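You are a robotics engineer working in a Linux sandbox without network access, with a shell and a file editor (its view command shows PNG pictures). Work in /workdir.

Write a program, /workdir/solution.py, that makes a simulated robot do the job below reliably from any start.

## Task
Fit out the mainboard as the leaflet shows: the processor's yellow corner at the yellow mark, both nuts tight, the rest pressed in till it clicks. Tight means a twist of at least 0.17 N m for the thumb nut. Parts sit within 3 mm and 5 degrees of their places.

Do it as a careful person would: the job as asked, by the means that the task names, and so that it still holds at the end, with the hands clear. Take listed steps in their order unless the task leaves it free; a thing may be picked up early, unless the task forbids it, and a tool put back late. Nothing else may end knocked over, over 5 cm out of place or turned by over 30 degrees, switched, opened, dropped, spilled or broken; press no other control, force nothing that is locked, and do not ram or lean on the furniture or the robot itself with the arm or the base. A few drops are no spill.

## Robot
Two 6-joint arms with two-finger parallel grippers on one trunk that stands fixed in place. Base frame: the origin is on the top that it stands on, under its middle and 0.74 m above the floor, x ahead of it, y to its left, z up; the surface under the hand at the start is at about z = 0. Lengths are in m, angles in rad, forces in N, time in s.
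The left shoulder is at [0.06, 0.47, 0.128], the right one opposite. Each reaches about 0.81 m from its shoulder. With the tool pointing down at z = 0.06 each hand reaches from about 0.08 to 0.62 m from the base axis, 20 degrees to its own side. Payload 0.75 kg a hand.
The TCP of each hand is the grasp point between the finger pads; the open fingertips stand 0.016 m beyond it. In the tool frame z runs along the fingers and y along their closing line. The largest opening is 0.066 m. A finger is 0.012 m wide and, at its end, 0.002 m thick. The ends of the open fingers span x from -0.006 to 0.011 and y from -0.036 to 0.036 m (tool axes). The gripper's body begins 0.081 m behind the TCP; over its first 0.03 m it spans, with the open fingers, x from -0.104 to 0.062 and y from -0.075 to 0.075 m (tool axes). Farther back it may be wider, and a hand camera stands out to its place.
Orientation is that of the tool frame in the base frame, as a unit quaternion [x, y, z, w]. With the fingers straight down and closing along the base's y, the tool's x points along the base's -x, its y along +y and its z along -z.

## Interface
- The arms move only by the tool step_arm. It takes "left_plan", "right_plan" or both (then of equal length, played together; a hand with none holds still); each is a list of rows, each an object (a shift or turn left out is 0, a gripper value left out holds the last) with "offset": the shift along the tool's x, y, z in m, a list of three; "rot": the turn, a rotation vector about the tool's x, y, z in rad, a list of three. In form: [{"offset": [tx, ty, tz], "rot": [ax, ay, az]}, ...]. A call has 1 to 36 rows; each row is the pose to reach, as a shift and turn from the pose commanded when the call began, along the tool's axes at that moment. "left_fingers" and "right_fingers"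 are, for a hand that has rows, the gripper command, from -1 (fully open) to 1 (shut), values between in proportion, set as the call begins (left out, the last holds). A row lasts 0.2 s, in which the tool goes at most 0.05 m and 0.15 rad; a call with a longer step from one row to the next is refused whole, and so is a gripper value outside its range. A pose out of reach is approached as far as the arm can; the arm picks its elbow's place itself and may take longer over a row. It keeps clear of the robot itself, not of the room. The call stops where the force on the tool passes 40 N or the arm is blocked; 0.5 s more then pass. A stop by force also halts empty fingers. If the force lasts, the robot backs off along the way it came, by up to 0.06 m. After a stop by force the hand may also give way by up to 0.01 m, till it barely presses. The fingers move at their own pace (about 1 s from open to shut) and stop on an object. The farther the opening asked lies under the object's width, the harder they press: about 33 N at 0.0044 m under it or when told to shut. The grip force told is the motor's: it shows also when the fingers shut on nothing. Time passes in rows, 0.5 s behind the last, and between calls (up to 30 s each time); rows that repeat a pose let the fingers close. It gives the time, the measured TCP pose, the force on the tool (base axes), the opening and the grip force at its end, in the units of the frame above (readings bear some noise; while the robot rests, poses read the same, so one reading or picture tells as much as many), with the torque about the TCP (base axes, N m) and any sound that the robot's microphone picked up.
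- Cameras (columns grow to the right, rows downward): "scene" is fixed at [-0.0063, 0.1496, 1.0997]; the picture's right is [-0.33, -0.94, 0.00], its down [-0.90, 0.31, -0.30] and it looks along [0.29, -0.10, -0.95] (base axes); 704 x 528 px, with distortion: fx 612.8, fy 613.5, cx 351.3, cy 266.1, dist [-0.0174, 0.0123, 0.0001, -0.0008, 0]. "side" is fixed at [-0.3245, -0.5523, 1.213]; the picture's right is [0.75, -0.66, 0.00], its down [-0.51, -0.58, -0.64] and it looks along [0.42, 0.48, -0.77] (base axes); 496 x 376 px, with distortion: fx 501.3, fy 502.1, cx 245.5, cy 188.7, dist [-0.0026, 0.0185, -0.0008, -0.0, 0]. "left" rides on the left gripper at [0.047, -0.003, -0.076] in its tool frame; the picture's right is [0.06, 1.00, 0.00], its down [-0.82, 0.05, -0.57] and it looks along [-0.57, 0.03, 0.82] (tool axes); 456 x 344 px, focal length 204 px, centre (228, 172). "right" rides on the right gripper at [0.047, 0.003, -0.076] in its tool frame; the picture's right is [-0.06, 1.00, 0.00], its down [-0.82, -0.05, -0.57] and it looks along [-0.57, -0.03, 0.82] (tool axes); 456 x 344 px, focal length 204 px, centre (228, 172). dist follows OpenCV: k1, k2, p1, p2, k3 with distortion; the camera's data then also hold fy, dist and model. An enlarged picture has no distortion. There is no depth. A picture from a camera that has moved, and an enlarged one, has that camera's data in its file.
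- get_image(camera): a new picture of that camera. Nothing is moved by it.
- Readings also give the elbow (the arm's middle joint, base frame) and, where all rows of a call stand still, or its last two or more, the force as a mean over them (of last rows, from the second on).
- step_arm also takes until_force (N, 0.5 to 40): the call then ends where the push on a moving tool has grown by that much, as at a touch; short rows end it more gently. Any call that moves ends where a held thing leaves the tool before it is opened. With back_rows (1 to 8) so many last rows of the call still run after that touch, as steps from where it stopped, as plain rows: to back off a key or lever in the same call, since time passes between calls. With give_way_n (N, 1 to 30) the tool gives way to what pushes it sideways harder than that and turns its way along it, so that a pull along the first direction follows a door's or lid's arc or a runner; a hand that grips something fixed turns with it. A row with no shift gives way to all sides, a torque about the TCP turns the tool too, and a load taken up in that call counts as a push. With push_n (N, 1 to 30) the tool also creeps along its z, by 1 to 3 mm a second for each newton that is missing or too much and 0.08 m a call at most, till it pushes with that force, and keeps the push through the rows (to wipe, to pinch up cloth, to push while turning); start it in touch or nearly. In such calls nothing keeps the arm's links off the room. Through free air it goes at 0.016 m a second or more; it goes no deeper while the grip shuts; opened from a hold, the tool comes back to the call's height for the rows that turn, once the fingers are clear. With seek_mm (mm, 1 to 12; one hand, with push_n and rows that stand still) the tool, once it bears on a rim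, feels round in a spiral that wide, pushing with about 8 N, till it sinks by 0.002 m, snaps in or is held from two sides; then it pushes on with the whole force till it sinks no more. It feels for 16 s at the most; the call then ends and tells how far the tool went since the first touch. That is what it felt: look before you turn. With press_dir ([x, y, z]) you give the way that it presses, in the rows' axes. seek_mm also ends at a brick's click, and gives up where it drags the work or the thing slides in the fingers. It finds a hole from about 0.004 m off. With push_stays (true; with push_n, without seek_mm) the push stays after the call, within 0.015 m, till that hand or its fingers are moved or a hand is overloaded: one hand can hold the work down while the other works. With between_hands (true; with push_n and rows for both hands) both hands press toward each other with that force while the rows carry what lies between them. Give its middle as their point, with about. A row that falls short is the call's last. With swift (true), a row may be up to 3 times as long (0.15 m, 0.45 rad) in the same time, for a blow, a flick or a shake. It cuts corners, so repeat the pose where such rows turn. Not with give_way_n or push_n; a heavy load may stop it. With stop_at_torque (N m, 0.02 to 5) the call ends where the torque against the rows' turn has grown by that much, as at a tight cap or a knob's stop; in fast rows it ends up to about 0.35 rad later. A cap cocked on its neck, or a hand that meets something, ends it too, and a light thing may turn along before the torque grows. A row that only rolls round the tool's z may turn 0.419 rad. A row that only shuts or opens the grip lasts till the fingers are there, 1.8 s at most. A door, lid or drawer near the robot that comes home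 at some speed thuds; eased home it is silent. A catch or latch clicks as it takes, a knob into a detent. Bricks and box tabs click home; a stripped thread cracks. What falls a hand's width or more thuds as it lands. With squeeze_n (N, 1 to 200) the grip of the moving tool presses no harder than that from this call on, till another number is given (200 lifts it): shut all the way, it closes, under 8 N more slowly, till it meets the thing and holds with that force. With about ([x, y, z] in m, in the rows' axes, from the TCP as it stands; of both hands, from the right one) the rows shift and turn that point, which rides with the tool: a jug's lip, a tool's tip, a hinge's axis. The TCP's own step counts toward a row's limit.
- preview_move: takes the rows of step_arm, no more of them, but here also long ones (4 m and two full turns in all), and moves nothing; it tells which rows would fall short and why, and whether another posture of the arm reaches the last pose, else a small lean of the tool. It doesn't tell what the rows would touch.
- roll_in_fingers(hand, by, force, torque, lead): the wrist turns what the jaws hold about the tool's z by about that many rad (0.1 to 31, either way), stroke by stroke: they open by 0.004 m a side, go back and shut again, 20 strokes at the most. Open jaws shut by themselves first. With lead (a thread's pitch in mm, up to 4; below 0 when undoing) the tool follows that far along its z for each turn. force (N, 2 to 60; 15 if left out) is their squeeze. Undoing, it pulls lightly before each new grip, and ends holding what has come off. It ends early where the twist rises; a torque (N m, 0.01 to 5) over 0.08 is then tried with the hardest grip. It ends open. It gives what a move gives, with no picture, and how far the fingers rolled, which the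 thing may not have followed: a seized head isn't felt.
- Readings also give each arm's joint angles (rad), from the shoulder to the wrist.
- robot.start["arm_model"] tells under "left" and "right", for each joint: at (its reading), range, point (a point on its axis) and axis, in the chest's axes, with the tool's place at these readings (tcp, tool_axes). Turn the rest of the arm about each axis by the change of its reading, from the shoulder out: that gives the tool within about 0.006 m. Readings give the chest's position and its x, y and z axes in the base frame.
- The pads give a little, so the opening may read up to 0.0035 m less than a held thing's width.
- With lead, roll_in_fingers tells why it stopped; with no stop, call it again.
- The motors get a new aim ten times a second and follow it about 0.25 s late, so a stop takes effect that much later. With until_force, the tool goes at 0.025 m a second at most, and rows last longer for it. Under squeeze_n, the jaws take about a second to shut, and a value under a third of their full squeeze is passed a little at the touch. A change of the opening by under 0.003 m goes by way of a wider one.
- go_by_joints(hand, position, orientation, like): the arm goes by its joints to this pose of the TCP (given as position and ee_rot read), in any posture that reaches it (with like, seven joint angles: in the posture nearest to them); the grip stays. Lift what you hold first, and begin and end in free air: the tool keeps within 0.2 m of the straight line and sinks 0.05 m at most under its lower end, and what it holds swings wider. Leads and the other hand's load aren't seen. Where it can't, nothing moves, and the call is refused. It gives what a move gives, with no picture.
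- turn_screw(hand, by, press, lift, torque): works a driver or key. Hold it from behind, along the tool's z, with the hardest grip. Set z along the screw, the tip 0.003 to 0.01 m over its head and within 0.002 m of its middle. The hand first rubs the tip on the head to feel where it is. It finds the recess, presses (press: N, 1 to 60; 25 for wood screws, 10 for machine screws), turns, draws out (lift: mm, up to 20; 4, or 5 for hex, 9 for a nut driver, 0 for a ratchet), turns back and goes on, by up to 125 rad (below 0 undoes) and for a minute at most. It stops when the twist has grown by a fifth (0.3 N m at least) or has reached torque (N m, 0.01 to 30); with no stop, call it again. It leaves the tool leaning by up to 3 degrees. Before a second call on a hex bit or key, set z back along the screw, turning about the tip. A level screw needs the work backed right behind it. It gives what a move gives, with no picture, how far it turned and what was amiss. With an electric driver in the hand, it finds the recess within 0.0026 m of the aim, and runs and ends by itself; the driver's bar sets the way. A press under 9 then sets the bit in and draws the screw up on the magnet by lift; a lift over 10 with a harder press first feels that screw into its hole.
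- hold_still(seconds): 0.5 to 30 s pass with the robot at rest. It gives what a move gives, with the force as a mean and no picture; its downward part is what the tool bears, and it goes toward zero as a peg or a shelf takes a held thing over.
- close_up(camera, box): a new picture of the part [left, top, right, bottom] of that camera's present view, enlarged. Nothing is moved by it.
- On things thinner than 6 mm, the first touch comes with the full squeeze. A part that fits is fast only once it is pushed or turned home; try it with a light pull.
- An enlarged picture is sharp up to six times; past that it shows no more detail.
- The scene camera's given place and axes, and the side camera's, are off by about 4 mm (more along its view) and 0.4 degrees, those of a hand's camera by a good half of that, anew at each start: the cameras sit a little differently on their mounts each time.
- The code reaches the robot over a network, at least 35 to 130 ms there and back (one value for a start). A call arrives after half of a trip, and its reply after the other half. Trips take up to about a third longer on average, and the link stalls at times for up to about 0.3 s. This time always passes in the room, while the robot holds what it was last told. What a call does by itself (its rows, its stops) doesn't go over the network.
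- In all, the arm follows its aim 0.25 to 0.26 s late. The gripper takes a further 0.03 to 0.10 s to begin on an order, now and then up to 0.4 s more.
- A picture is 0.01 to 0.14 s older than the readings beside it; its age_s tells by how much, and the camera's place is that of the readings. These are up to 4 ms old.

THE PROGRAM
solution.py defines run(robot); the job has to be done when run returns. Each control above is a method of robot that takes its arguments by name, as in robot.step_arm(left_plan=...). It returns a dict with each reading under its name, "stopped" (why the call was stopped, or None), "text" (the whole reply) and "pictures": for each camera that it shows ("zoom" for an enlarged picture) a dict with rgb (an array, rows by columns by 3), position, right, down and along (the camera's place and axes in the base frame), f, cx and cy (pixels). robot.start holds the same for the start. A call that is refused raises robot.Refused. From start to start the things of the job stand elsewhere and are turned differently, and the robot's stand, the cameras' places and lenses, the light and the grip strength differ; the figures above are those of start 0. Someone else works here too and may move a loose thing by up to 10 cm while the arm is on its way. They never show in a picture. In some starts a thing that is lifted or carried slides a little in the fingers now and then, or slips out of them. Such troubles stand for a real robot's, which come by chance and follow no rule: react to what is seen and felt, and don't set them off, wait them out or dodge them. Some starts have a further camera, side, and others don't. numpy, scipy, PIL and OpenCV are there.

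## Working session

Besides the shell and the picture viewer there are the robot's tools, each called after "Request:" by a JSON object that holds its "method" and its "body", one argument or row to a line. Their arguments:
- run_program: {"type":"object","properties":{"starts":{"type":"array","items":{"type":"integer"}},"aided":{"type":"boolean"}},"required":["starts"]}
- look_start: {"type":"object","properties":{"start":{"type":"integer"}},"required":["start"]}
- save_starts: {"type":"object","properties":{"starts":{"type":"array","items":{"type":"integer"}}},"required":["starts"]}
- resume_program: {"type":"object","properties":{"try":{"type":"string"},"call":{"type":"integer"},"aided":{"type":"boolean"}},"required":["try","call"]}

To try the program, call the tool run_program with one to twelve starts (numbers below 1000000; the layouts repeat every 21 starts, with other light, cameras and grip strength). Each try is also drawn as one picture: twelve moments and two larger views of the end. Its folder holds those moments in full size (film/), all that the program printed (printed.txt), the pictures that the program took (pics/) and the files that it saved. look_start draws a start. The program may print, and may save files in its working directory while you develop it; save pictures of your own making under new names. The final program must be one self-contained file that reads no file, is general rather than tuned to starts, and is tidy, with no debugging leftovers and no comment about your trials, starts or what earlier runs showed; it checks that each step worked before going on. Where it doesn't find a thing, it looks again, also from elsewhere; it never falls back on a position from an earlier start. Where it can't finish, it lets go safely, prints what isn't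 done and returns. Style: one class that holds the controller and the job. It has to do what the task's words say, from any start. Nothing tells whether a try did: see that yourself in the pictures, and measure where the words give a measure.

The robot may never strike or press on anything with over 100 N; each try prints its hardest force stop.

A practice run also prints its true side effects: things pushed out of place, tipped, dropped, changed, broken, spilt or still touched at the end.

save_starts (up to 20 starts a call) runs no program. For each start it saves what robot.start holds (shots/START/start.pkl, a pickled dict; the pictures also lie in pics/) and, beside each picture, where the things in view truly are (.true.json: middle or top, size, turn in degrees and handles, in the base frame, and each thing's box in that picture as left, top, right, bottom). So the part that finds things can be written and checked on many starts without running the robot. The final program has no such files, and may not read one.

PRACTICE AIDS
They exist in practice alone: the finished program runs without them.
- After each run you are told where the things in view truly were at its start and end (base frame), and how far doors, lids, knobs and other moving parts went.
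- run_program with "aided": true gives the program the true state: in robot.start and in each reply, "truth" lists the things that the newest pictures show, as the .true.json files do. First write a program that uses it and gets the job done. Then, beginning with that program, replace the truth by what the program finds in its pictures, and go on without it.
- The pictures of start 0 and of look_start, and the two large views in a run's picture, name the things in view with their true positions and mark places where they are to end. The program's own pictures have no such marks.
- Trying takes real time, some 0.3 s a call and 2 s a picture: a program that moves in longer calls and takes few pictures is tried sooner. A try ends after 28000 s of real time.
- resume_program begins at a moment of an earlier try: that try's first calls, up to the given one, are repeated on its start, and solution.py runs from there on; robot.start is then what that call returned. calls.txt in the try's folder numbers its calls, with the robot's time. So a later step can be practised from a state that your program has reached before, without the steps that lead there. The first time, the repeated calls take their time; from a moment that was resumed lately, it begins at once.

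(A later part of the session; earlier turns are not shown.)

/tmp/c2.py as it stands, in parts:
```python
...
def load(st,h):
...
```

```bash
cd /workdir; cat src/c_vision.py src/d_arm.py; cat tools/lib.py
```

```text
# ---------------------------------------------------------------- pictures

def tone(rgb):
    """Chroma and log brightness of white-balanced colours."""
    lifted = rgb + 7.0
    total = lifted.sum(-1)
    return lifted / total[..., None] - 1 / 3, np.log(total / 3)


CHROMA, BRIGHTNESS = tone(np.array([c for c, _ in COLOURS.values()], float))
STRAY = np.array([s for _, s in COLOURS.values()])


def chroma_misfit(chroma, colour):
    """Squared, scaled distance of a chroma from that of a colour, which may be paler or deeper."""
    wanted = CHROMA[colour]
    size = np.sum(wanted * wanted, -1)
    depth = np.clip(np.sum(chroma * wanted, -1) / (size + 1e-9), 0.55, 1.5)
    return np.sum((chroma - depth[..., None] * wanted) ** 2, -1) / (0.035 ** 2 + 0.03 * size)


class View:
    """A picture with its camera. The camera's z looks ahead, its x to the right and its y down."""

    def __init__(self, picture, tint=(1, 1, 1)):
        self.rgb = picture["rgb"].astype(np.float32) / np.float32(tint)
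        self.size = np.array(self.rgb.shape[1::-1])
        self.f, self.centre = picture["f"], np.array([picture["cx"], picture["cy"]])
        axes = np.array([picture["right"], picture["down"], picture["along"]]).T
        self.pose = pose(picture["position"], Rotation.from_matrix(axes).as_matrix())

    def project(self, points):
        local = apply(inv(self.pose), points)
        return self.centre + self.f * local[..., :2] / np.maximum(local[..., 2:], 1e-4)

    def rays(self, pixels):
        flat = (np.asarray(pixels) - self.centre) / self.f
        return np.concatenate([flat, np.ones_like(flat[..., :1])], -1) @ self.pose[:3, :3].T

    def on_level(self, pixels, z):
        rays = self.rays(pixels)
        return self.pose[:3, 3] + rays * (z - self.pose[2, 3]) / np.minimum(rays[..., 2:], -1e-6)

    def holds(self, pixels, margin=0):
        return np.all((pixels >= margin) & (pixels <= self.size - margin), -1)

    def sample(self, pixels):
        at = (pixels - 0.5).astype(np.float32)
        return cv2.remap(self.rgb, at[..., 0], at[..., 1], cv2.INTER_LINEAR, borderMode=cv2.BORDER_REPLICATE)


class Outline:
    """Points on the edges of a thing that a view should show, with the colours on both sides."""

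    def __init__(self, view, shape, T, others=(), spacing=5.0):
        eye = view.pose[:3, 3]
        facing = shape.planes[:, :3] @ apply(inv(T), eye) > shape.planes[:, 3]
        front = facing[shape.edges[:, 2]].astype(int) + facing[shape.edges[:, 3]]
        edges = shape.edges[(front == 1) | ((front == 2) & (shape.edges[:, 4] == 0))]
        ends = apply(T, shape.corners)[edges[:, :2]]
        depth = np.maximum(apply(inv(view.pose), ends)[..., 2].min(1), 0.03)
        length = np.minimum(norm(np.diff(view.project(ends), axis=1)[:, 0]),
                            view.f * norm(ends[:, 1] - ends[:, 0]) / depth)
        count = np.floor(length / spacing + np.arange(len(edges)) * 0.618 % 1).astype(int)
        edge = np.repeat(np.arange(len(edges)), count)
        share = (np.arange(len(edge)) - np.repeat(np.cumsum(count) - count, count) + 0.5) / count[edge]
        along = (ends[:, 1] - ends[:, 0])[edge]
        points = ends[edge, 0] + along * share[:, None]
        pixels = view.project(points)
        keep = view.holds(pixels, 4)
        edge, share, along, points, pixels = (a[keep] for a in (edge, share, along, points, pixels))
        tangent = view.project(points + along * 1e-3) - pixels
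        across = tangent[:, ::-1] * (1, -1) / (norm(tangent)[:, None] + 1e-12)
        rays = np.vstack([points - eye, view.rays(pixels - 1.3 * across), view.rays(pixels + 1.3 * across)])
        far, colour, normal, _ = (a.reshape(3, len(points), *a.shape[1:])
                                  for a in cast([(shape, T), *others], eye, rays))
        crease = colour[1] == colour[2]
        keep = ((far[0] > 1 - 0.3 * MM / norm(points - eye)) & (colour[1:] != HIDDEN).all(0)
                & ~(crease & (np.sum(normal[1] * normal[2], 1) > 0.7)))
        self.view, self.ends, self.share = view, edges[edge[keep], :2], share[keep]
        self.points, self.pixels, self.across = points[keep], pixels[keep], across[keep]
        self.sides = colour[1:, keep]
        contrast = (norm(CHROMA[self.sides[0]] - CHROMA[self.sides[1]]) / 0.1
                    + abs(BRIGHTNESS[self.sides[0]] - BRIGHTNESS[self.sides[1]]))
        self.weight = np.clip(contrast, 0.25, 1)

    def search(self, reach, most=4):
        """The best colour steps across each point: their offsets in pixels and how well they suit."""
        steps = np.arange(-reach - 3, reach + 4)
        line = self.pixels[:, None] + steps[:, None] * self.across[:, None]
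        tangent = self.across[:, None, ::-1] * (1, -1)
        rgb = sum(self.view.sample(line + k * tangent) for k in (-2, -1, 0, 1, 2)) / 5
        slope = norm(rgb[:, 2:] - rgb[:, :-2])
        before, here, after = slope[:, 1:-3], slope[:, 2:-2], slope[:, 3:-1]
        chroma, bright = tone(rgb)
        a, b = self.sides[:, :, None]
        hue = (np.exp(-0.5 * chroma_misfit(chroma[:, 1:-5], a)) + 0.1) * \
              (np.exp(-0.5 * chroma_misfit(chroma[:, 5:-1], b)) + 0.1) / 1.21
        step = bright[:, 5:-1] - bright[:, 1:-5] - BRIGHTNESS[b] + BRIGHTNESS[a]
        shade = np.exp(-0.5 * step ** 2 / (STRAY[a] ** 2 + STRAY[b] ** 2))
        faint = 8 + 0.12 * rgb[:, 3:-3].mean(2)
        merit = hue * shade * here ** 2 / (here ** 2 + faint ** 2) * ((here > before) & (here >= after))
        offset = steps[3:-3] + 0.5 * (before - after) / np.minimum(before - 2 * here + after, -1e-6)
        best = np.argsort(-merit, 1)[:, :most]
        merit = np.take_along_axis(merit, best, 1)
        return np.where(merit > 0, np.take_along_axis(offset, best, 1), 0), merit

    def slopes(self):
        """Pixels across the edge for each metre that a point moves."""
        local = apply(inv(self.view.pose), self.points)
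        inner = np.c_[self.across, -np.sum(self.across * local[:, :2], 1) / local[:, 2]]
        return (self.view.f / local[:, 2:] * inner) @ self.view.pose[:3, :3].T


class Fit:
    """The pose of a thing that best explains its edges in some views, near a guess.

    spread holds, as columns, the steps of one standard deviation that the guess may be off by.
    score is the share of the expected edges that were found; covariance tells what is left unsure.
    """

    def __init__(self, views, shape, guess, spread, others=(), tries=400):
        self.pose, self.score, self.count, self.covariance = guess, 0.0, 0, spread @ spread.T
        random = np.random.RandomState(0)
        state = np.zeros(spread.shape[1])
        for stage in range(4):
            wide = stage < 2 and tries > 0
            slopes, offsets, merits, weights = [], [], [], []
            for view in views:
                outline = Outline(view, shape, self.pose, others, 8.0 if wide else 4.0)
                if not len(outline.points):
                    continue
                slope = outline.slopes()
                slope = np.c_[slope, np.cross(outline.points - self.pose[:3, 3], slope)] @ spread
                reach = int(np.clip(2.5 * np.percentile(norm(slope), 80) / (1 + 2 * stage), 5, 45)) if wide else 4
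                offset, merit = outline.search(reach, 6 if wide else 2)
                slopes.append(slope), offsets.append(offset), merits.append(merit), weights.append(outline.weight)
            if sum(map(len, slopes)) < 8:
                self.score = 0.0
                return
            self.slope, self.offset, self.merit, self.weight = map(np.concatenate, (slopes, offsets, merits, weights))
            self.offset += (self.slope @ state)[:, None]
            self.trust = min(0.35, 60 / self.weight.sum())
            starts, blurs = state[None], (1.2, 0.8, 0.6, 0.6)
            if wide:
                blur = float(np.clip(np.percentile(norm(self.slope), 80) / (3 + 6 * stage), 1.5, 6))
                starts = state + np.vstack([0 * state, random.randn(tries, len(state)) / (1 + 2 * stage)])
                starts = starts[np.r_[0, np.argsort(-self.likelihood(starts, blur))[:14]]]
                blurs = np.geomspace(blur, 1.0, 8)
            for blur in blurs:
                starts, firmness = self.improve(starts, blur)
            best = np.argmax(self.likelihood(starts, blur))
            state = starts[best]
            self.pose = nudged(guess, spread @ state)
        self.covariance = spread @ np.linalg.inv(firmness[best]) @ spread.T
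        self.count = self.weight.sum()
        self.score = np.minimum(2 * self.pulls(state[None], 0.9)[1].max(2)[0], 1) @ self.weight / self.count
        self.surprise = norm(state)

    def pulls(self, states, blur):
        miss = self.offset - (states @ self.slope.T)[:, :, None]
        return miss, self.merit * np.exp(-0.5 * (miss / blur) ** 2)

    def likelihood(self, states, blur):
        found = np.log(0.08 + self.pulls(states, blur)[1].sum(2)) @ self.weight
        return self.trust * found - 0.5 * np.sum(states ** 2, 1)

    def improve(self, states, blur):
        miss, pull = self.pulls(states, blur)
        pull = pull / (0.08 + pull.sum(2, keepdims=True)) * (self.weight * self.trust / blur ** 2)[:, None]
        firmness = np.eye(states.shape[1]) + (self.slope.T * pull.sum(2)[:, None]) @ self.slope
        force = np.sum(pull * miss, 2) @ self.slope - states
        return states + np.linalg.solve(firmness, force[..., None])[..., 0], firmness


def spread(shift, angle, rise=None, lean=None):
    """Standard deviations (mm, degrees) of a pose: sideways, in yaw, in height and in tilt."""
    rise, lean = shift if rise is None else rise, angle if lean is None else lean
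    return np.diag([shift * MM, shift * MM, rise * MM, lean * DEG, lean * DEG, angle * DEG])


# ---------------------------------------------------------------- arms

class Arm:
    """The kinematics of one arm, and what has been learnt of the errors in its readings.

    Angles are those that the readings imply. The errors are a shift of the base (3), offsets of the
    joints (6) and a step of the camera on its mount (6); they are fitted to sightings of the board.
    """

    DOUBT = np.r_[[8 * MM] * 3, 0.03, 0.01, 0.01, 0.07, 0.04, 0.04, [2.7 * MM] * 3, [0.3 * DEG] * 3]
    NOISE = np.diag([0.6 * MM] * 3 + [0.15 * DEG] * 3) ** 2
    SAG = np.array([0, 0.014, 0.010, 0, 0, 0])
    PLAY = np.array([0.004, 0.009, 0.008, 0.002, 0.002, 0.004])

    def __init__(self, hand, start):
        self.hand, model = hand, start["arm_model"][hand]
        T, points, limits = pose(start["chest position"]), [], []
        for at, span, point, axis in zip(*(np.array(model[key]) for key in ("at", "range", "point", "axis"))):
            if span[1] > span[0]:
                points.append(apply(T, point))
                limits.append(np.sort(span * np.sign(np.sum(T[:3, :3] @ axis))))
                T = T @ pose(point, turn(-at * axis / norm(axis))) @ pose(-point)
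        self.shoulder, self.upper = points[1], (points[2] - points[1]) * (1, 0, 1)
        self.forearm, self.palm = norm(points[4] - points[2]), norm(apply(T, model["tcp"]) - points[4])
        self.low, self.high = np.array(limits).T
        self.errors, self.covariance, self.sightings = np.zeros(15), np.diag(self.DOUBT ** 2), []
        self.read(start)
        self.mount = inv(self.forward(self.angles)) @ View(start["pictures"][hand]).pose
        self.aim = self.angles - self.SAG

    def read(self, reply):
        rotation = Rotation.from_quat(reply[self.hand + "_ee_rot"]).as_matrix()
        self.angles = self.inverse(pose(reply[self.hand + "_position"], rotation))
        self.opening, self.squeeze = reply[self.hand + "_opening"], reply[self.hand + "_grip_force"]
        self.force = np.array(reply.get(self.hand + "_mean force", reply[self.hand + "_force"]))

    def elbow(self, angles):
        return self.shoulder + Rotation.from_euler("ZY", angles[..., :2]).as_matrix() @ self.upper

    def forward(self, angles):
        forearm = Rotation.from_euler("ZY", np.stack([angles[..., 0], angles[..., 1] + angles[..., 2]], -1))
        rotation = (forearm * Rotation.from_euler("ZYZ", angles[..., 3:])).as_matrix()
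        return pose(self.elbow(angles) + self.forearm * forearm.apply(UP) + self.palm * rotation[..., 2], rotation)

    def inverse(self, T):
        """The angles with the elbow up and the wrist bent forward; out of reach, the elbow passes its limit."""
        wrist = T[..., :3, 3] - self.palm * T[..., :3, 2] - self.shoulder
        upper, lean, length = norm(self.upper), np.arctan2(self.upper[0], self.upper[2]), norm(wrist)
        bend = np.arccos(np.clip((length ** 2 - upper ** 2 - self.forearm ** 2) / (2 * upper * self.forearm), -1, 1))
        waist = np.arctan2(wrist[..., 1], wrist[..., 0])
        pitch = (np.arctan2(norm(wrist[..., :2]), wrist[..., 2])
                 - np.arctan2(self.forearm * np.sin(bend), upper + self.forearm * np.cos(bend)))
        forearm = Rotation.from_euler("ZY", np.stack([waist, pitch + bend], -1)).as_matrix()
        R = np.swapaxes(forearm, -1, -2) @ T[..., :3, :3]
        return np.stack([waist, pitch - lean, bend + lean, np.arctan2(R[..., 1, 2], R[..., 0, 2]),
                         np.arccos(np.clip(R[..., 2, 2], -1, 1)), np.arctan2(R[..., 2, 1], -R[..., 2, 0])], -1)

    def tool(self, angles=None, errors=None):
        """Where the tool truly is."""
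        angles, errors = self.angles if angles is None else angles, self.errors if errors is None else errors
        return shifted(self.forward(angles + errors[3:9]), errors[:3])

    def camera(self, angles=None, errors=None):
        errors = self.errors if errors is None else errors
        return self.tool(angles, errors) @ nudged(self.mount, errors[9:])

    def solve(self, T):
        """The angles that bring the tool truly to T."""
        return self.inverse(shifted(T, -self.errors[:3])) - self.errors[3:9]

    def room(self, angles):
        """How far (rad) the angles stay inside the range in which the arm moves well."""
        low = np.maximum(self.low, [-2.0, -1.5, 0.5, -2.2, 0.3, -3.0])
        both = np.stack([angles, angles + self.errors[3:9]])
        return np.minimum(both - low, np.minimum(self.high, [2.0, 1.2, 2.9, 2.2, 2.2, 3.0]) - both).min((0, -1))

    def slopes(self, angles):
        here = self.camera(angles)
        return np.stack([gap(self.camera(angles, self.errors + 1e-6 * e), here) for e in np.eye(15)], -1) / 1e-6

    def camera_doubt(self, angles):
        slopes = self.slopes(angles)
        return slopes @ self.covariance @ slopes.T + self.NOISE

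    def learn(self, angles, camera, covariance):
        """Takes in that the camera was found at this pose, and fits the errors anew."""
        self.sightings.append((angles, camera, np.linalg.inv(covariance + self.NOISE)))
        angles, cameras, firmness = map(np.array, zip(*self.sightings))
        for step in range(4):
            miss, slopes = gap(cameras, self.camera(angles)), self.slopes(angles)
            weight = 1 / (1 + (step > 1) * np.einsum("ni,nij,nj->n", miss, firmness, miss) / 20)
            pull = np.einsum("n,nik,nij->nkj", weight, slopes, firmness)
            self.covariance = np.linalg.inv(np.diag(self.DOUBT ** -2.0) + (pull @ slopes).sum(0))
            self.errors = self.errors + self.covariance @ (np.einsum("nkj,nj->k", pull, miss)
                                                           - self.errors / self.DOUBT ** 2)
import glob, pickle, sys, time
for f in sorted(glob.glob('/workdir/src/[a-f]_*.py')): exec(compile(open(f).read(),f,'exec'))
np.set_printoptions(precision=2,suppress=True,linewidth=200)
def tint_of(rgb):
    p=rgb.reshape(-1,3)[::7].astype(float); s=p.sum(1); ch=p/(s[:,None]+1)
    m=(s>np.percentile(s,60))&(p.max(1)<250)&(np.abs(ch-1/3).max(1)<0.07)
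    w=np.median(p[m],0); return w/w.mean()
def draw(view,items,others=(),k=2,gamma=0.7):
    im=cv2.resize((255*(np.clip(view.rgb,0,255)/255.)**gamma).astype(np.uint8),None,fx=k,fy=k,interpolation=cv2.INTER_CUBIC)
    for n,(shape,T) in enumerate(items):
        o=Outline(view,shape,T,list(others)+[x for j,x in enumerate(items) if j!=n],3.0)
        if not len(o.points): continue
        off,mer=o.search(3,2); good=(mer*(abs(off)<1.0)).max(1)>0.25
        for p,g in zip(o.pixels,good):
            cv2.circle(im,tuple(np.round((p*k-0.5)*4).astype(int)),2,(0,255,0) if g else (255,0,0),-1,cv2.LINE_8,2)
    return im
def save(ims,cols,out='/tmp/a.png',w=None,labels=None):
    w=w or ims[0].shape[1]; h=w*3//4; o=[]
    for i,im in enumerate(ims):
        s=min(w/im.shape[1],h/im.shape[0]); im=cv2.resize(im,None,fx=s,fy=s,interpolation=cv2.INTER_AREA) if abs(s-1)>.02 else im
        c=np.zeros((h,w,3),np.uint8); c[:im.shape[0],:im.shape[1]]=im[:h,:w,::-1]
        cv2.putText(c,str(labels[i] if labels else i),(4,14),0,.5,(0,0,255),1); o.append(c)
    while len(o)%cols: o.append(o[0]*0)
    cv2.imwrite(out,np.vstack([np.hstack(o[i:i+cols]) for i in range(0,len(o),cols)]))
```

View /workdir/start0/pics/000_scene.png

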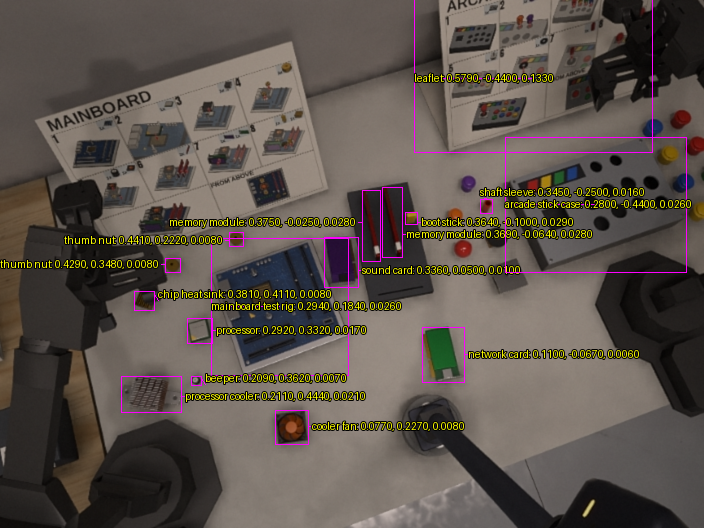

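```bash
cd /workdir; cat solution.py | head -120; cat tools/lay.py; ls shots shots/0 shots/0/pics runs/010_start0; cat runs/010_start0/printed.txt | tail -30
```

```text
import numpy as np, pickle, time
from scipy.spatial.transform import Rotation as Rot
def T_of(p,R):
    T=np.eye(4); T[:3,:3]=R; T[:3,3]=p; return T
def rv(v): return Rot.from_rotvec(v).as_matrix()
DOWN=np.diag([-1.,1,-1])
def down(p,yaw=0,tilt=0):
    return T_of(p,rv([0,0,yaw])@DOWN@rv([0,tilt,0]))
class B:
    def __init__(s,robot):
        s.r=robot; s.last=robot.start; s.log=[]
        s.cmd={h:s.pose(h) for h in('left','right')}
    def pose(s,h): return T_of(s.last[h+'_position'],Rot.from_quat(s.last[h+'_ee_rot']).as_matrix())
    def call(s,name,**k):
        t=time.time(); r=getattr(s.r,name)(**k)
        if 'left_position' in r: s.last=r
        s.log.append((name,k,r,{h:s.cmd[h].copy() for h in s.cmd},time.time()-t)); return r
    def move(s,h,T,step=0.03,astep=0.1,hold=0,**k):
        D=np.linalg.inv(s.cmd[h])@T; w=Rot.from_matrix(D[:3,:3]).as_rotvec()
        n=int(max(1,np.ceil(np.linalg.norm(D[:3,3])/step),np.ceil(np.linalg.norm(w)/astep)))
        if n+hold>36:
            s.move(h,s.cmd[h]@T_of(D[:3,3]/2,rv(w/2)),step,astep); return s.move(h,T,step,astep,hold,**k)
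        rows=[{'offset':list(D[:3,3]*i/n),'rot':list(w*i/n)} for i in list(range(1,n+1))+[n]*hold]
        s.cmd[h]=T.copy()
        r=s.call('step_arm',**{h+'_plan':rows},**k)
        s.show(h); return r
    def show(s,h):
        P=s.pose(h); T=s.cmd[h]; r=s.last
        print(h,'t',r['time'],'cmd',np.round(T[:3,3]*1e3,1),'err mm',np.round((P[:3,3]-T[:3,3])*1e3,1),'deg',np.round(np.degrees(Rot.from_matrix(P[:3,:3]@T[:3,:3].T).as_rotvec()),2),'F',r[h+'_force'],r['stopped'])
    def save(s): pickle.dump(s.log,open('log.pkl','wb'))
import numpy as np
from scipy.spatial.transform import Rotation as Rot
def rv(v): return Rot.from_rotvec(v).as_matrix()
class Kin:
    def __init__(s,m,chest):
        k=[i for i,r in enumerate(m['range']) if r[1]>r[0]]; s.k=k
        s.at=np.array(m['at'])[k]; s.rng=np.array(m['range'])[k]
        s.pt=np.array(m['point'])[k]+chest; s.ax=np.array(m['axis'])[k]; s.ax/=np.linalg.norm(s.ax,axis=1)[:,None]
        s.T0=np.eye(4); s.T0[:3,:3]=Rot.from_matrix(np.array(m['tool_axes']).T).as_matrix(); s.T0[:3,3]=np.array(m['tcp'])+chest
    def fk(s,q,jac=False):
        T=np.eye(4); A=[];P=[]
        for a,p,d in zip(s.ax,s.pt,q-s.at):
            A.append(T[:3,:3]@a); P.append(T[:3,:3]@p+T[:3,3])
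            R=rv(a*d); M=np.eye(4); M[:3,:3]=R; M[:3,3]=p-R@p; T=T@M
        T=T@s.T0
        if not jac: return T
        A=np.array(A);P=np.array(P)
        return T,np.vstack([np.cross(A,T[:3,3]-P).T,A.T])
    def ik(s,T,q):
        q=q.copy()
        for i in range(30):
            C,J=s.fk(q,True); e=np.r_[T[:3,3]-C[:3,3],Rot.from_matrix(T[:3,:3]@C[:3,:3].T).as_rotvec()]
            q+=np.linalg.solve(J.T@J+1e-6*np.eye(6),J.T@e)
            if np.abs(e).max()<1e-7: break
        return q
def proj(p,X):
    d=np.array(X)-p['position']; z=d@p['along']
    return np.stack([p['cx']+p['f']*(d@p['right'])/z,p['cy']+p['f']*(d@p['down'])/z],-1)
def run(robot):
    b=B(robot); b.show=lambda h:None; shots=[]
    t=[t for t in robot.start['truth']['things'] if t['name'].startswith('mainboard t')][0] if isinstance(robot.start['truth'],dict) else [t for t in robot.start['truth'] if t['name'].startswith('mainboard t')][0]
    c=np.array([*t['centre'][:2],0.016]); rnd=np.random.RandomState(1)
    pts=c+np.array([[x,y,0] for x in(-.07,0,.07) for y in(-.07,0,.07)])
    for h,N in(('left',45),('right',22)):
        K=Kin(robot.start['arm_model'][h],np.array(robot.start['chest position']))
        p=robot.start['pictures'][h]; W=b.pose(h); Cm=np.linalg.inv(W)@T_of(p['position'],np.array([p['right'],p['down'],p['along']]).T)
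        sg=1 if h=='left' else -1; Ts=[]
        for k in range(3000):
            P=np.array([rnd.uniform(.15,.45),rnd.uniform(-.1,.45),rnd.uniform(.11,.25)]) if h=='left' else np.array([rnd.uniform(.15,.42),rnd.uniform(-.15,.15),rnd.uniform(.12,.25)])
            az=np.arctan2(P[1]-.47*sg,P[0]-.06); yaw=az+rnd.uniform(-2.6,2.6)
            tl=rnd.uniform(-.5,.5,2); R0=rv([0,0,az])
            T=T_of(P,rv(R0@[tl[0],tl[1]-.1,0])@rv([0,0,yaw])@DOWN); C=T@Cm
            u=(pts-C[:3,3])@C[:3,:3]; px=204*u[:,:2]/u[:,2:]
            if ((u[:,2]>0)&(abs(px[:,0])<215)&(px[:,1]>-165)&(px[:,1]<10)).sum()<6 or np.linalg.norm(c-C[:3,3])>.33: continue
            q=K.ik(T,np.array([az,0.1,1.4,0,1.5,az-yaw]))
            if np.abs(K.fk(q)-T).max()>1e-4 or (q<K.rng[:,0]+.1).any() or (q>K.rng[:,1]-.1).any() or abs(q[3])>1.2 or q[4]<.4: continue
            if np.linalg.norm(P-T[:3,2]*.2-[.06,.47*sg,.128])>.58: continue
            Ts.append(q)
            if len(Ts)==N: break
        q=np.array(b.last[h+'_joint angles'])[K.k]
        def go(q0,q1):
            n=int(np.ceil(abs(q1-q0).max()/.07))+1; qs=[q0+(q1-q0)*i/n for i in range(1,n+1)]+[q1]*3
            for i in range(0,len(qs),34):
                rows=[]
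                for x in qs[i:i+34]:
                    D=np.linalg.inv(b.cmd[h])@K.fk(x); rows.append({'offset':list(D[:3,3]),'rot':list(Rot.from_matrix(D[:3,:3]).as_rotvec())})
                b.call('step_arm',**{h+'_plan':rows},swift=True); b.cmd[h]=K.fk(x)
        q0=q.copy()
        while Ts:
            i=int(np.argmin([abs(x-q).max() for x in Ts])); q1=Ts.pop(i); prev=np.array(b.last[h+'_joint angles'])
            go(q,q1); q=q1
            pic=robot.get_image(camera=h)['pictures'][h]
            u=np.clip(proj(pic,c),[114,86],[342,110])
            z=robot.close_up(camera=h,box=[u[0]-114,u[1]-86,u[0]+114,u[1]+86])['pictures']['zoom']
            shots.append(dict(h=h,pics=[pic,z],r={k:v for k,v in b.last.items() if k.startswith(h)},prev=prev,q=q))
        go(q,q0)
    st={k:v for k,v in robot.start.items()}
    pickle.dump((st,t,shots),open('shots.pkl','wb')); print(len(shots))
import json, numpy as np, glob
def layout(i):
    seen={}
    for f in glob.glob(f'/workdir/shots/{i}/pics/*.true.json'):
        for t in json.load(open(f))['things']: seen[(t['name'],tuple(t['centre']))]=t
    return list(seen.values())
runs/010_start0:
calls.txt
film
film.png
pics
printed.txt
shots.pkl
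solution.py

shots:
0
1
10
11
12
13
14
15
16
17
18
19
2
3
4
5
6
7
8
9

shots/0:
pics
start.pkl

shots/0/pics:
000_left.json
000_left.png
000_left.true.json
000_right.json
000_right.png
000_right.true.json
000_scene.json
000_scene.png
000_scene.true.json
000_side.json
000_side.png
000_side.true.json
67
```

```bash
cd /workdir; cat > /tmp/q.py <<'E'
import pickle,numpy as np
st,t,shots=pickle.load(open('runs/010_start0/shots.pkl','rb'))
for p in shots[0]['pics']: print({k:v for k,v in p.items() if k!='rgb'})
print(t); print(st.keys()); print(st['text'][:600])
for x in st['truth']: print({k:v for k,v in x.items() if k not in('box','handles')})
E
python3 /tmp/q.py; head -5 runs/010_start0/calls.txt | cut -c1-300; cat tools/parts.py | grep -n "def card_pose" -A12
```

```text
{'position': array([0.2541, 0.312 , 0.301 ]), 'right': array([-0.1693,  0.9856,  0.0046]), 'down': array([0.9632, 0.1645, 0.2129]), 'along': array([ 0.2091,  0.0404, -0.9771]), 'f': 203.5, 'cx': 228.0, 'cy': 172.0, 'age_s': 0.024}
{'position': array([0.2541, 0.312 , 0.301 ]), 'right': array([-0.1693,  0.9856,  0.0046]), 'down': array([0.9632, 0.1645, 0.2129]), 'along': array([ 0.209 ,  0.0404, -0.9771]), 'f': 407.1, 'cx': 422.0, 'cy': 296.0, 'age_s': 0.024}
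{'name': 'mainboard test rig', 'centre': [0.294, 0.184, 0.026], 'size': [0.2, 0.2, 0.051], 'yaw': -88.0, 'tilt': 0, 'foot_top_z': [0.0, 0.051]}
dict_keys(['stopped', 'text', 'time', 'left_position', 'left_ee_rot', 'left_force', 'left_torque', 'left_opening', 'left_grip_force', 'left_joint angles', 'left_elbow', 'right_position', 'right_ee_rot', 'right_force', 'right_torque', 'right_opening', 'right_grip_force', 'right_joint angles', 'right_elbow', 'chest position', 'chest axes', 'truth', 'pictures', 'arm_model'])
time: 0.0
left_position: [0.2657, 0.3574, 0.3392]
left_ee_rot: [0.0, 1.0, 0.003, -0.007]
left_force: [0.3, 0.4, 1.2]
left_torque: [0.03, 0.0, 0.03]
left_opening: 0.066
left_grip_force: 0.0
left_joint angles: [0.499, -0.335, 0.0, 1.538, 0.002, 1.955, 0.499]
left_elbow: [0.0231, 0.49, 0.4311]
right_position: [0.3946, -0.469, 0.2022]
right_ee_rot: [-0.004, 1.0, -0.001, -0.009]
right_force: [0.6, 0.3, 0.9]
right_torque: [-0.04, 0.0, 0.02]
right_opening: 0.066
right_grip_force: 0.1
right_joint angles: [0.003, -0.065, 0.0, 1.733, -0.002, 1.492, -0.005]
right_elbow: [0.1, -0.4699, 0.431]
chest positi
{'name': 'mainboard test rig', 'centre': [0.294, 0.184, 0.026], 'size': [0.2, 0.2, 0.051], 'yaw': -88.0, 'tilt': 0, 'foot_top_z': [0.0, 0.051]}
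{'name': 'processor', 'centre': [0.292, 0.332, 0.017], 'size': [0.038, 0.038, 0.006], 'yaw': -93.0, 'tilt': 0, 'foot_top_z': [0.014, 0.02]}
{'name': 'processor cooler', 'centre': [0.211, 0.444, 0.021], 'size': [0.052, 0.104, 0.042], 'yaw': -27.0, 'tilt': 0, 'foot_top_z': [0.0, 0.043]}
{'name': 'thumb nut', 'centre': [0.429, 0.348, 0.008], 'size': [0.024, 0.024, 0.016], 'yaw': 150.0, 'tilt': 0, 'foot_top_z': [0.0, 0.016]}
{'name': 'thumb nut', 'centre': [0.441, 0.222, 0.008], 'size': [0.024, 0.024, 0.016], 'yaw': -19.0, 'tilt': 0, 'foot_top_z': [0.0, 0.016]}
{'name': 'cooler fan', 'centre': [0.077, 0.227, 0.008], 'size': [0.05, 0.05, 0.015], 'yaw': -102.0, 'tilt': 0, 'foot_top_z': [0.0, 0.015]}
{'name': 'memory module', 'centre': [0.375, -0.025, 0.028], 'size': [0.007, 0.133, 0.036], 'yaw': -98.0, 'tilt': 0, 'foot_top_z': [0.01, 0.046]}
{'name': 'memory module', 'centre': [0.369, -0.064, 0.028], 'size': [0.007, 0.133, 0.036], 'yaw': -98.0, 'tilt': 0, 'foot_top_z': [0.01, 0.046]}
{'name': 'network card', 'centre': [0.11, -0.067, 0.006], 'size': [0.094, 0.016, 0.056], 'yaw': -9.0, 'tilt': 90, 'foot_top_z': [-0.004, 0.016]}
{'name': 'sound card', 'centre': [0.336, 0.05, 0.01], 'size': [0.094, 0.016, 0.056], 'yaw': -10.0, 'tilt': 79, 'foot_top_z': [-0.005, 0.025]}
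{'name': 'chip heat sink', 'centre': [0.381, 0.411, 0.008], 'size': [0.028, 0.028, 0.017], 'yaw': -124.0, 'tilt': 0, 'foot_top_z': [0.0, 0.017]}
{'name': 'boot stick', 'centre': [0.364, -0.1, 0.029], 'size': [0.018, 0.008, 0.047], 'yaw': -98.0, 'tilt': 0, 'foot_top_z': [0.005, 0.052]}
{'name': 'beeper', 'centre': [0.209, 0.362, 0.007], 'size': [0.014, 0.014, 0.013], 'yaw': 166.0, 'tilt': 0, 'foot_top_z': [0.0, 0.013]}
{'name': 'arcade stick case', 'centre': [0.28, -0.44, 0.026], 'size': [0.28, 0.176, 0.052], 'yaw': -90.0, 'tilt': 0, 'foot_top_z': [0.0, 0.052]}
{'name': 'leaflet', 'centre': [0.579, -0.44, 0.133], 'size': [0.42, 0.193, 0.265], 'yaw': -90.0, 'tilt': 0, 'foot_top_z': [0.0, 0.265]}
{'name': 'shaft sleeve', 'centre': [0.345, -0.25, 0.016], 'size': [0.016, 0.016, 0.031], 'yaw': -90.0, 'tilt': 0, 'foot_top_z': [0.0, 0.031]}
1 5.2 s step_arm
2 5.3 s get_image
3 5.4 s close_up
4 7.4 s step_arm
5 7.5 s get_image
39:def card_pose(t,sg=1):
40-    R=turn(UP*t['yaw']*DEG)@turn([sg*t['tilt']*DEG,0,0]); return pose(np.array(t['centre'])-R@[0,0,.028],R)
41-def measure(key,name,build,z=0,others=lambda T,x:[],guess=None,sp=None,skip=(),fixed=(),sel=None,cols=5,its=5,pick=None,prior=2.0):
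42-    L=[x for i,x in enumerate(part_views(name)) if i not in skip]; p=dict(P[key]); sh=build(p); Gs=[]; M={}
43-    for x in L:
44-        k=(x[0],x[1],tuple(x[2]['centre']))
45-        if k in M: M[k][3].extend(x[3])
46-        else: M[k]=[*x[:3],list(x[3]),[],None]
47-    L=list(M.values())
48-    for x in L:
49-        T=guess(x[2]) if guess else true_flat(x[2],z*MM); o=x[4]+others(T,x)
50-        s=spread(3,1.5,.3,.2) if sp is None else sp(x)
51-        f=Fit(x[3],sh,T,s,o); Gs.append([x[3],f.pose,o,s*.3])
```

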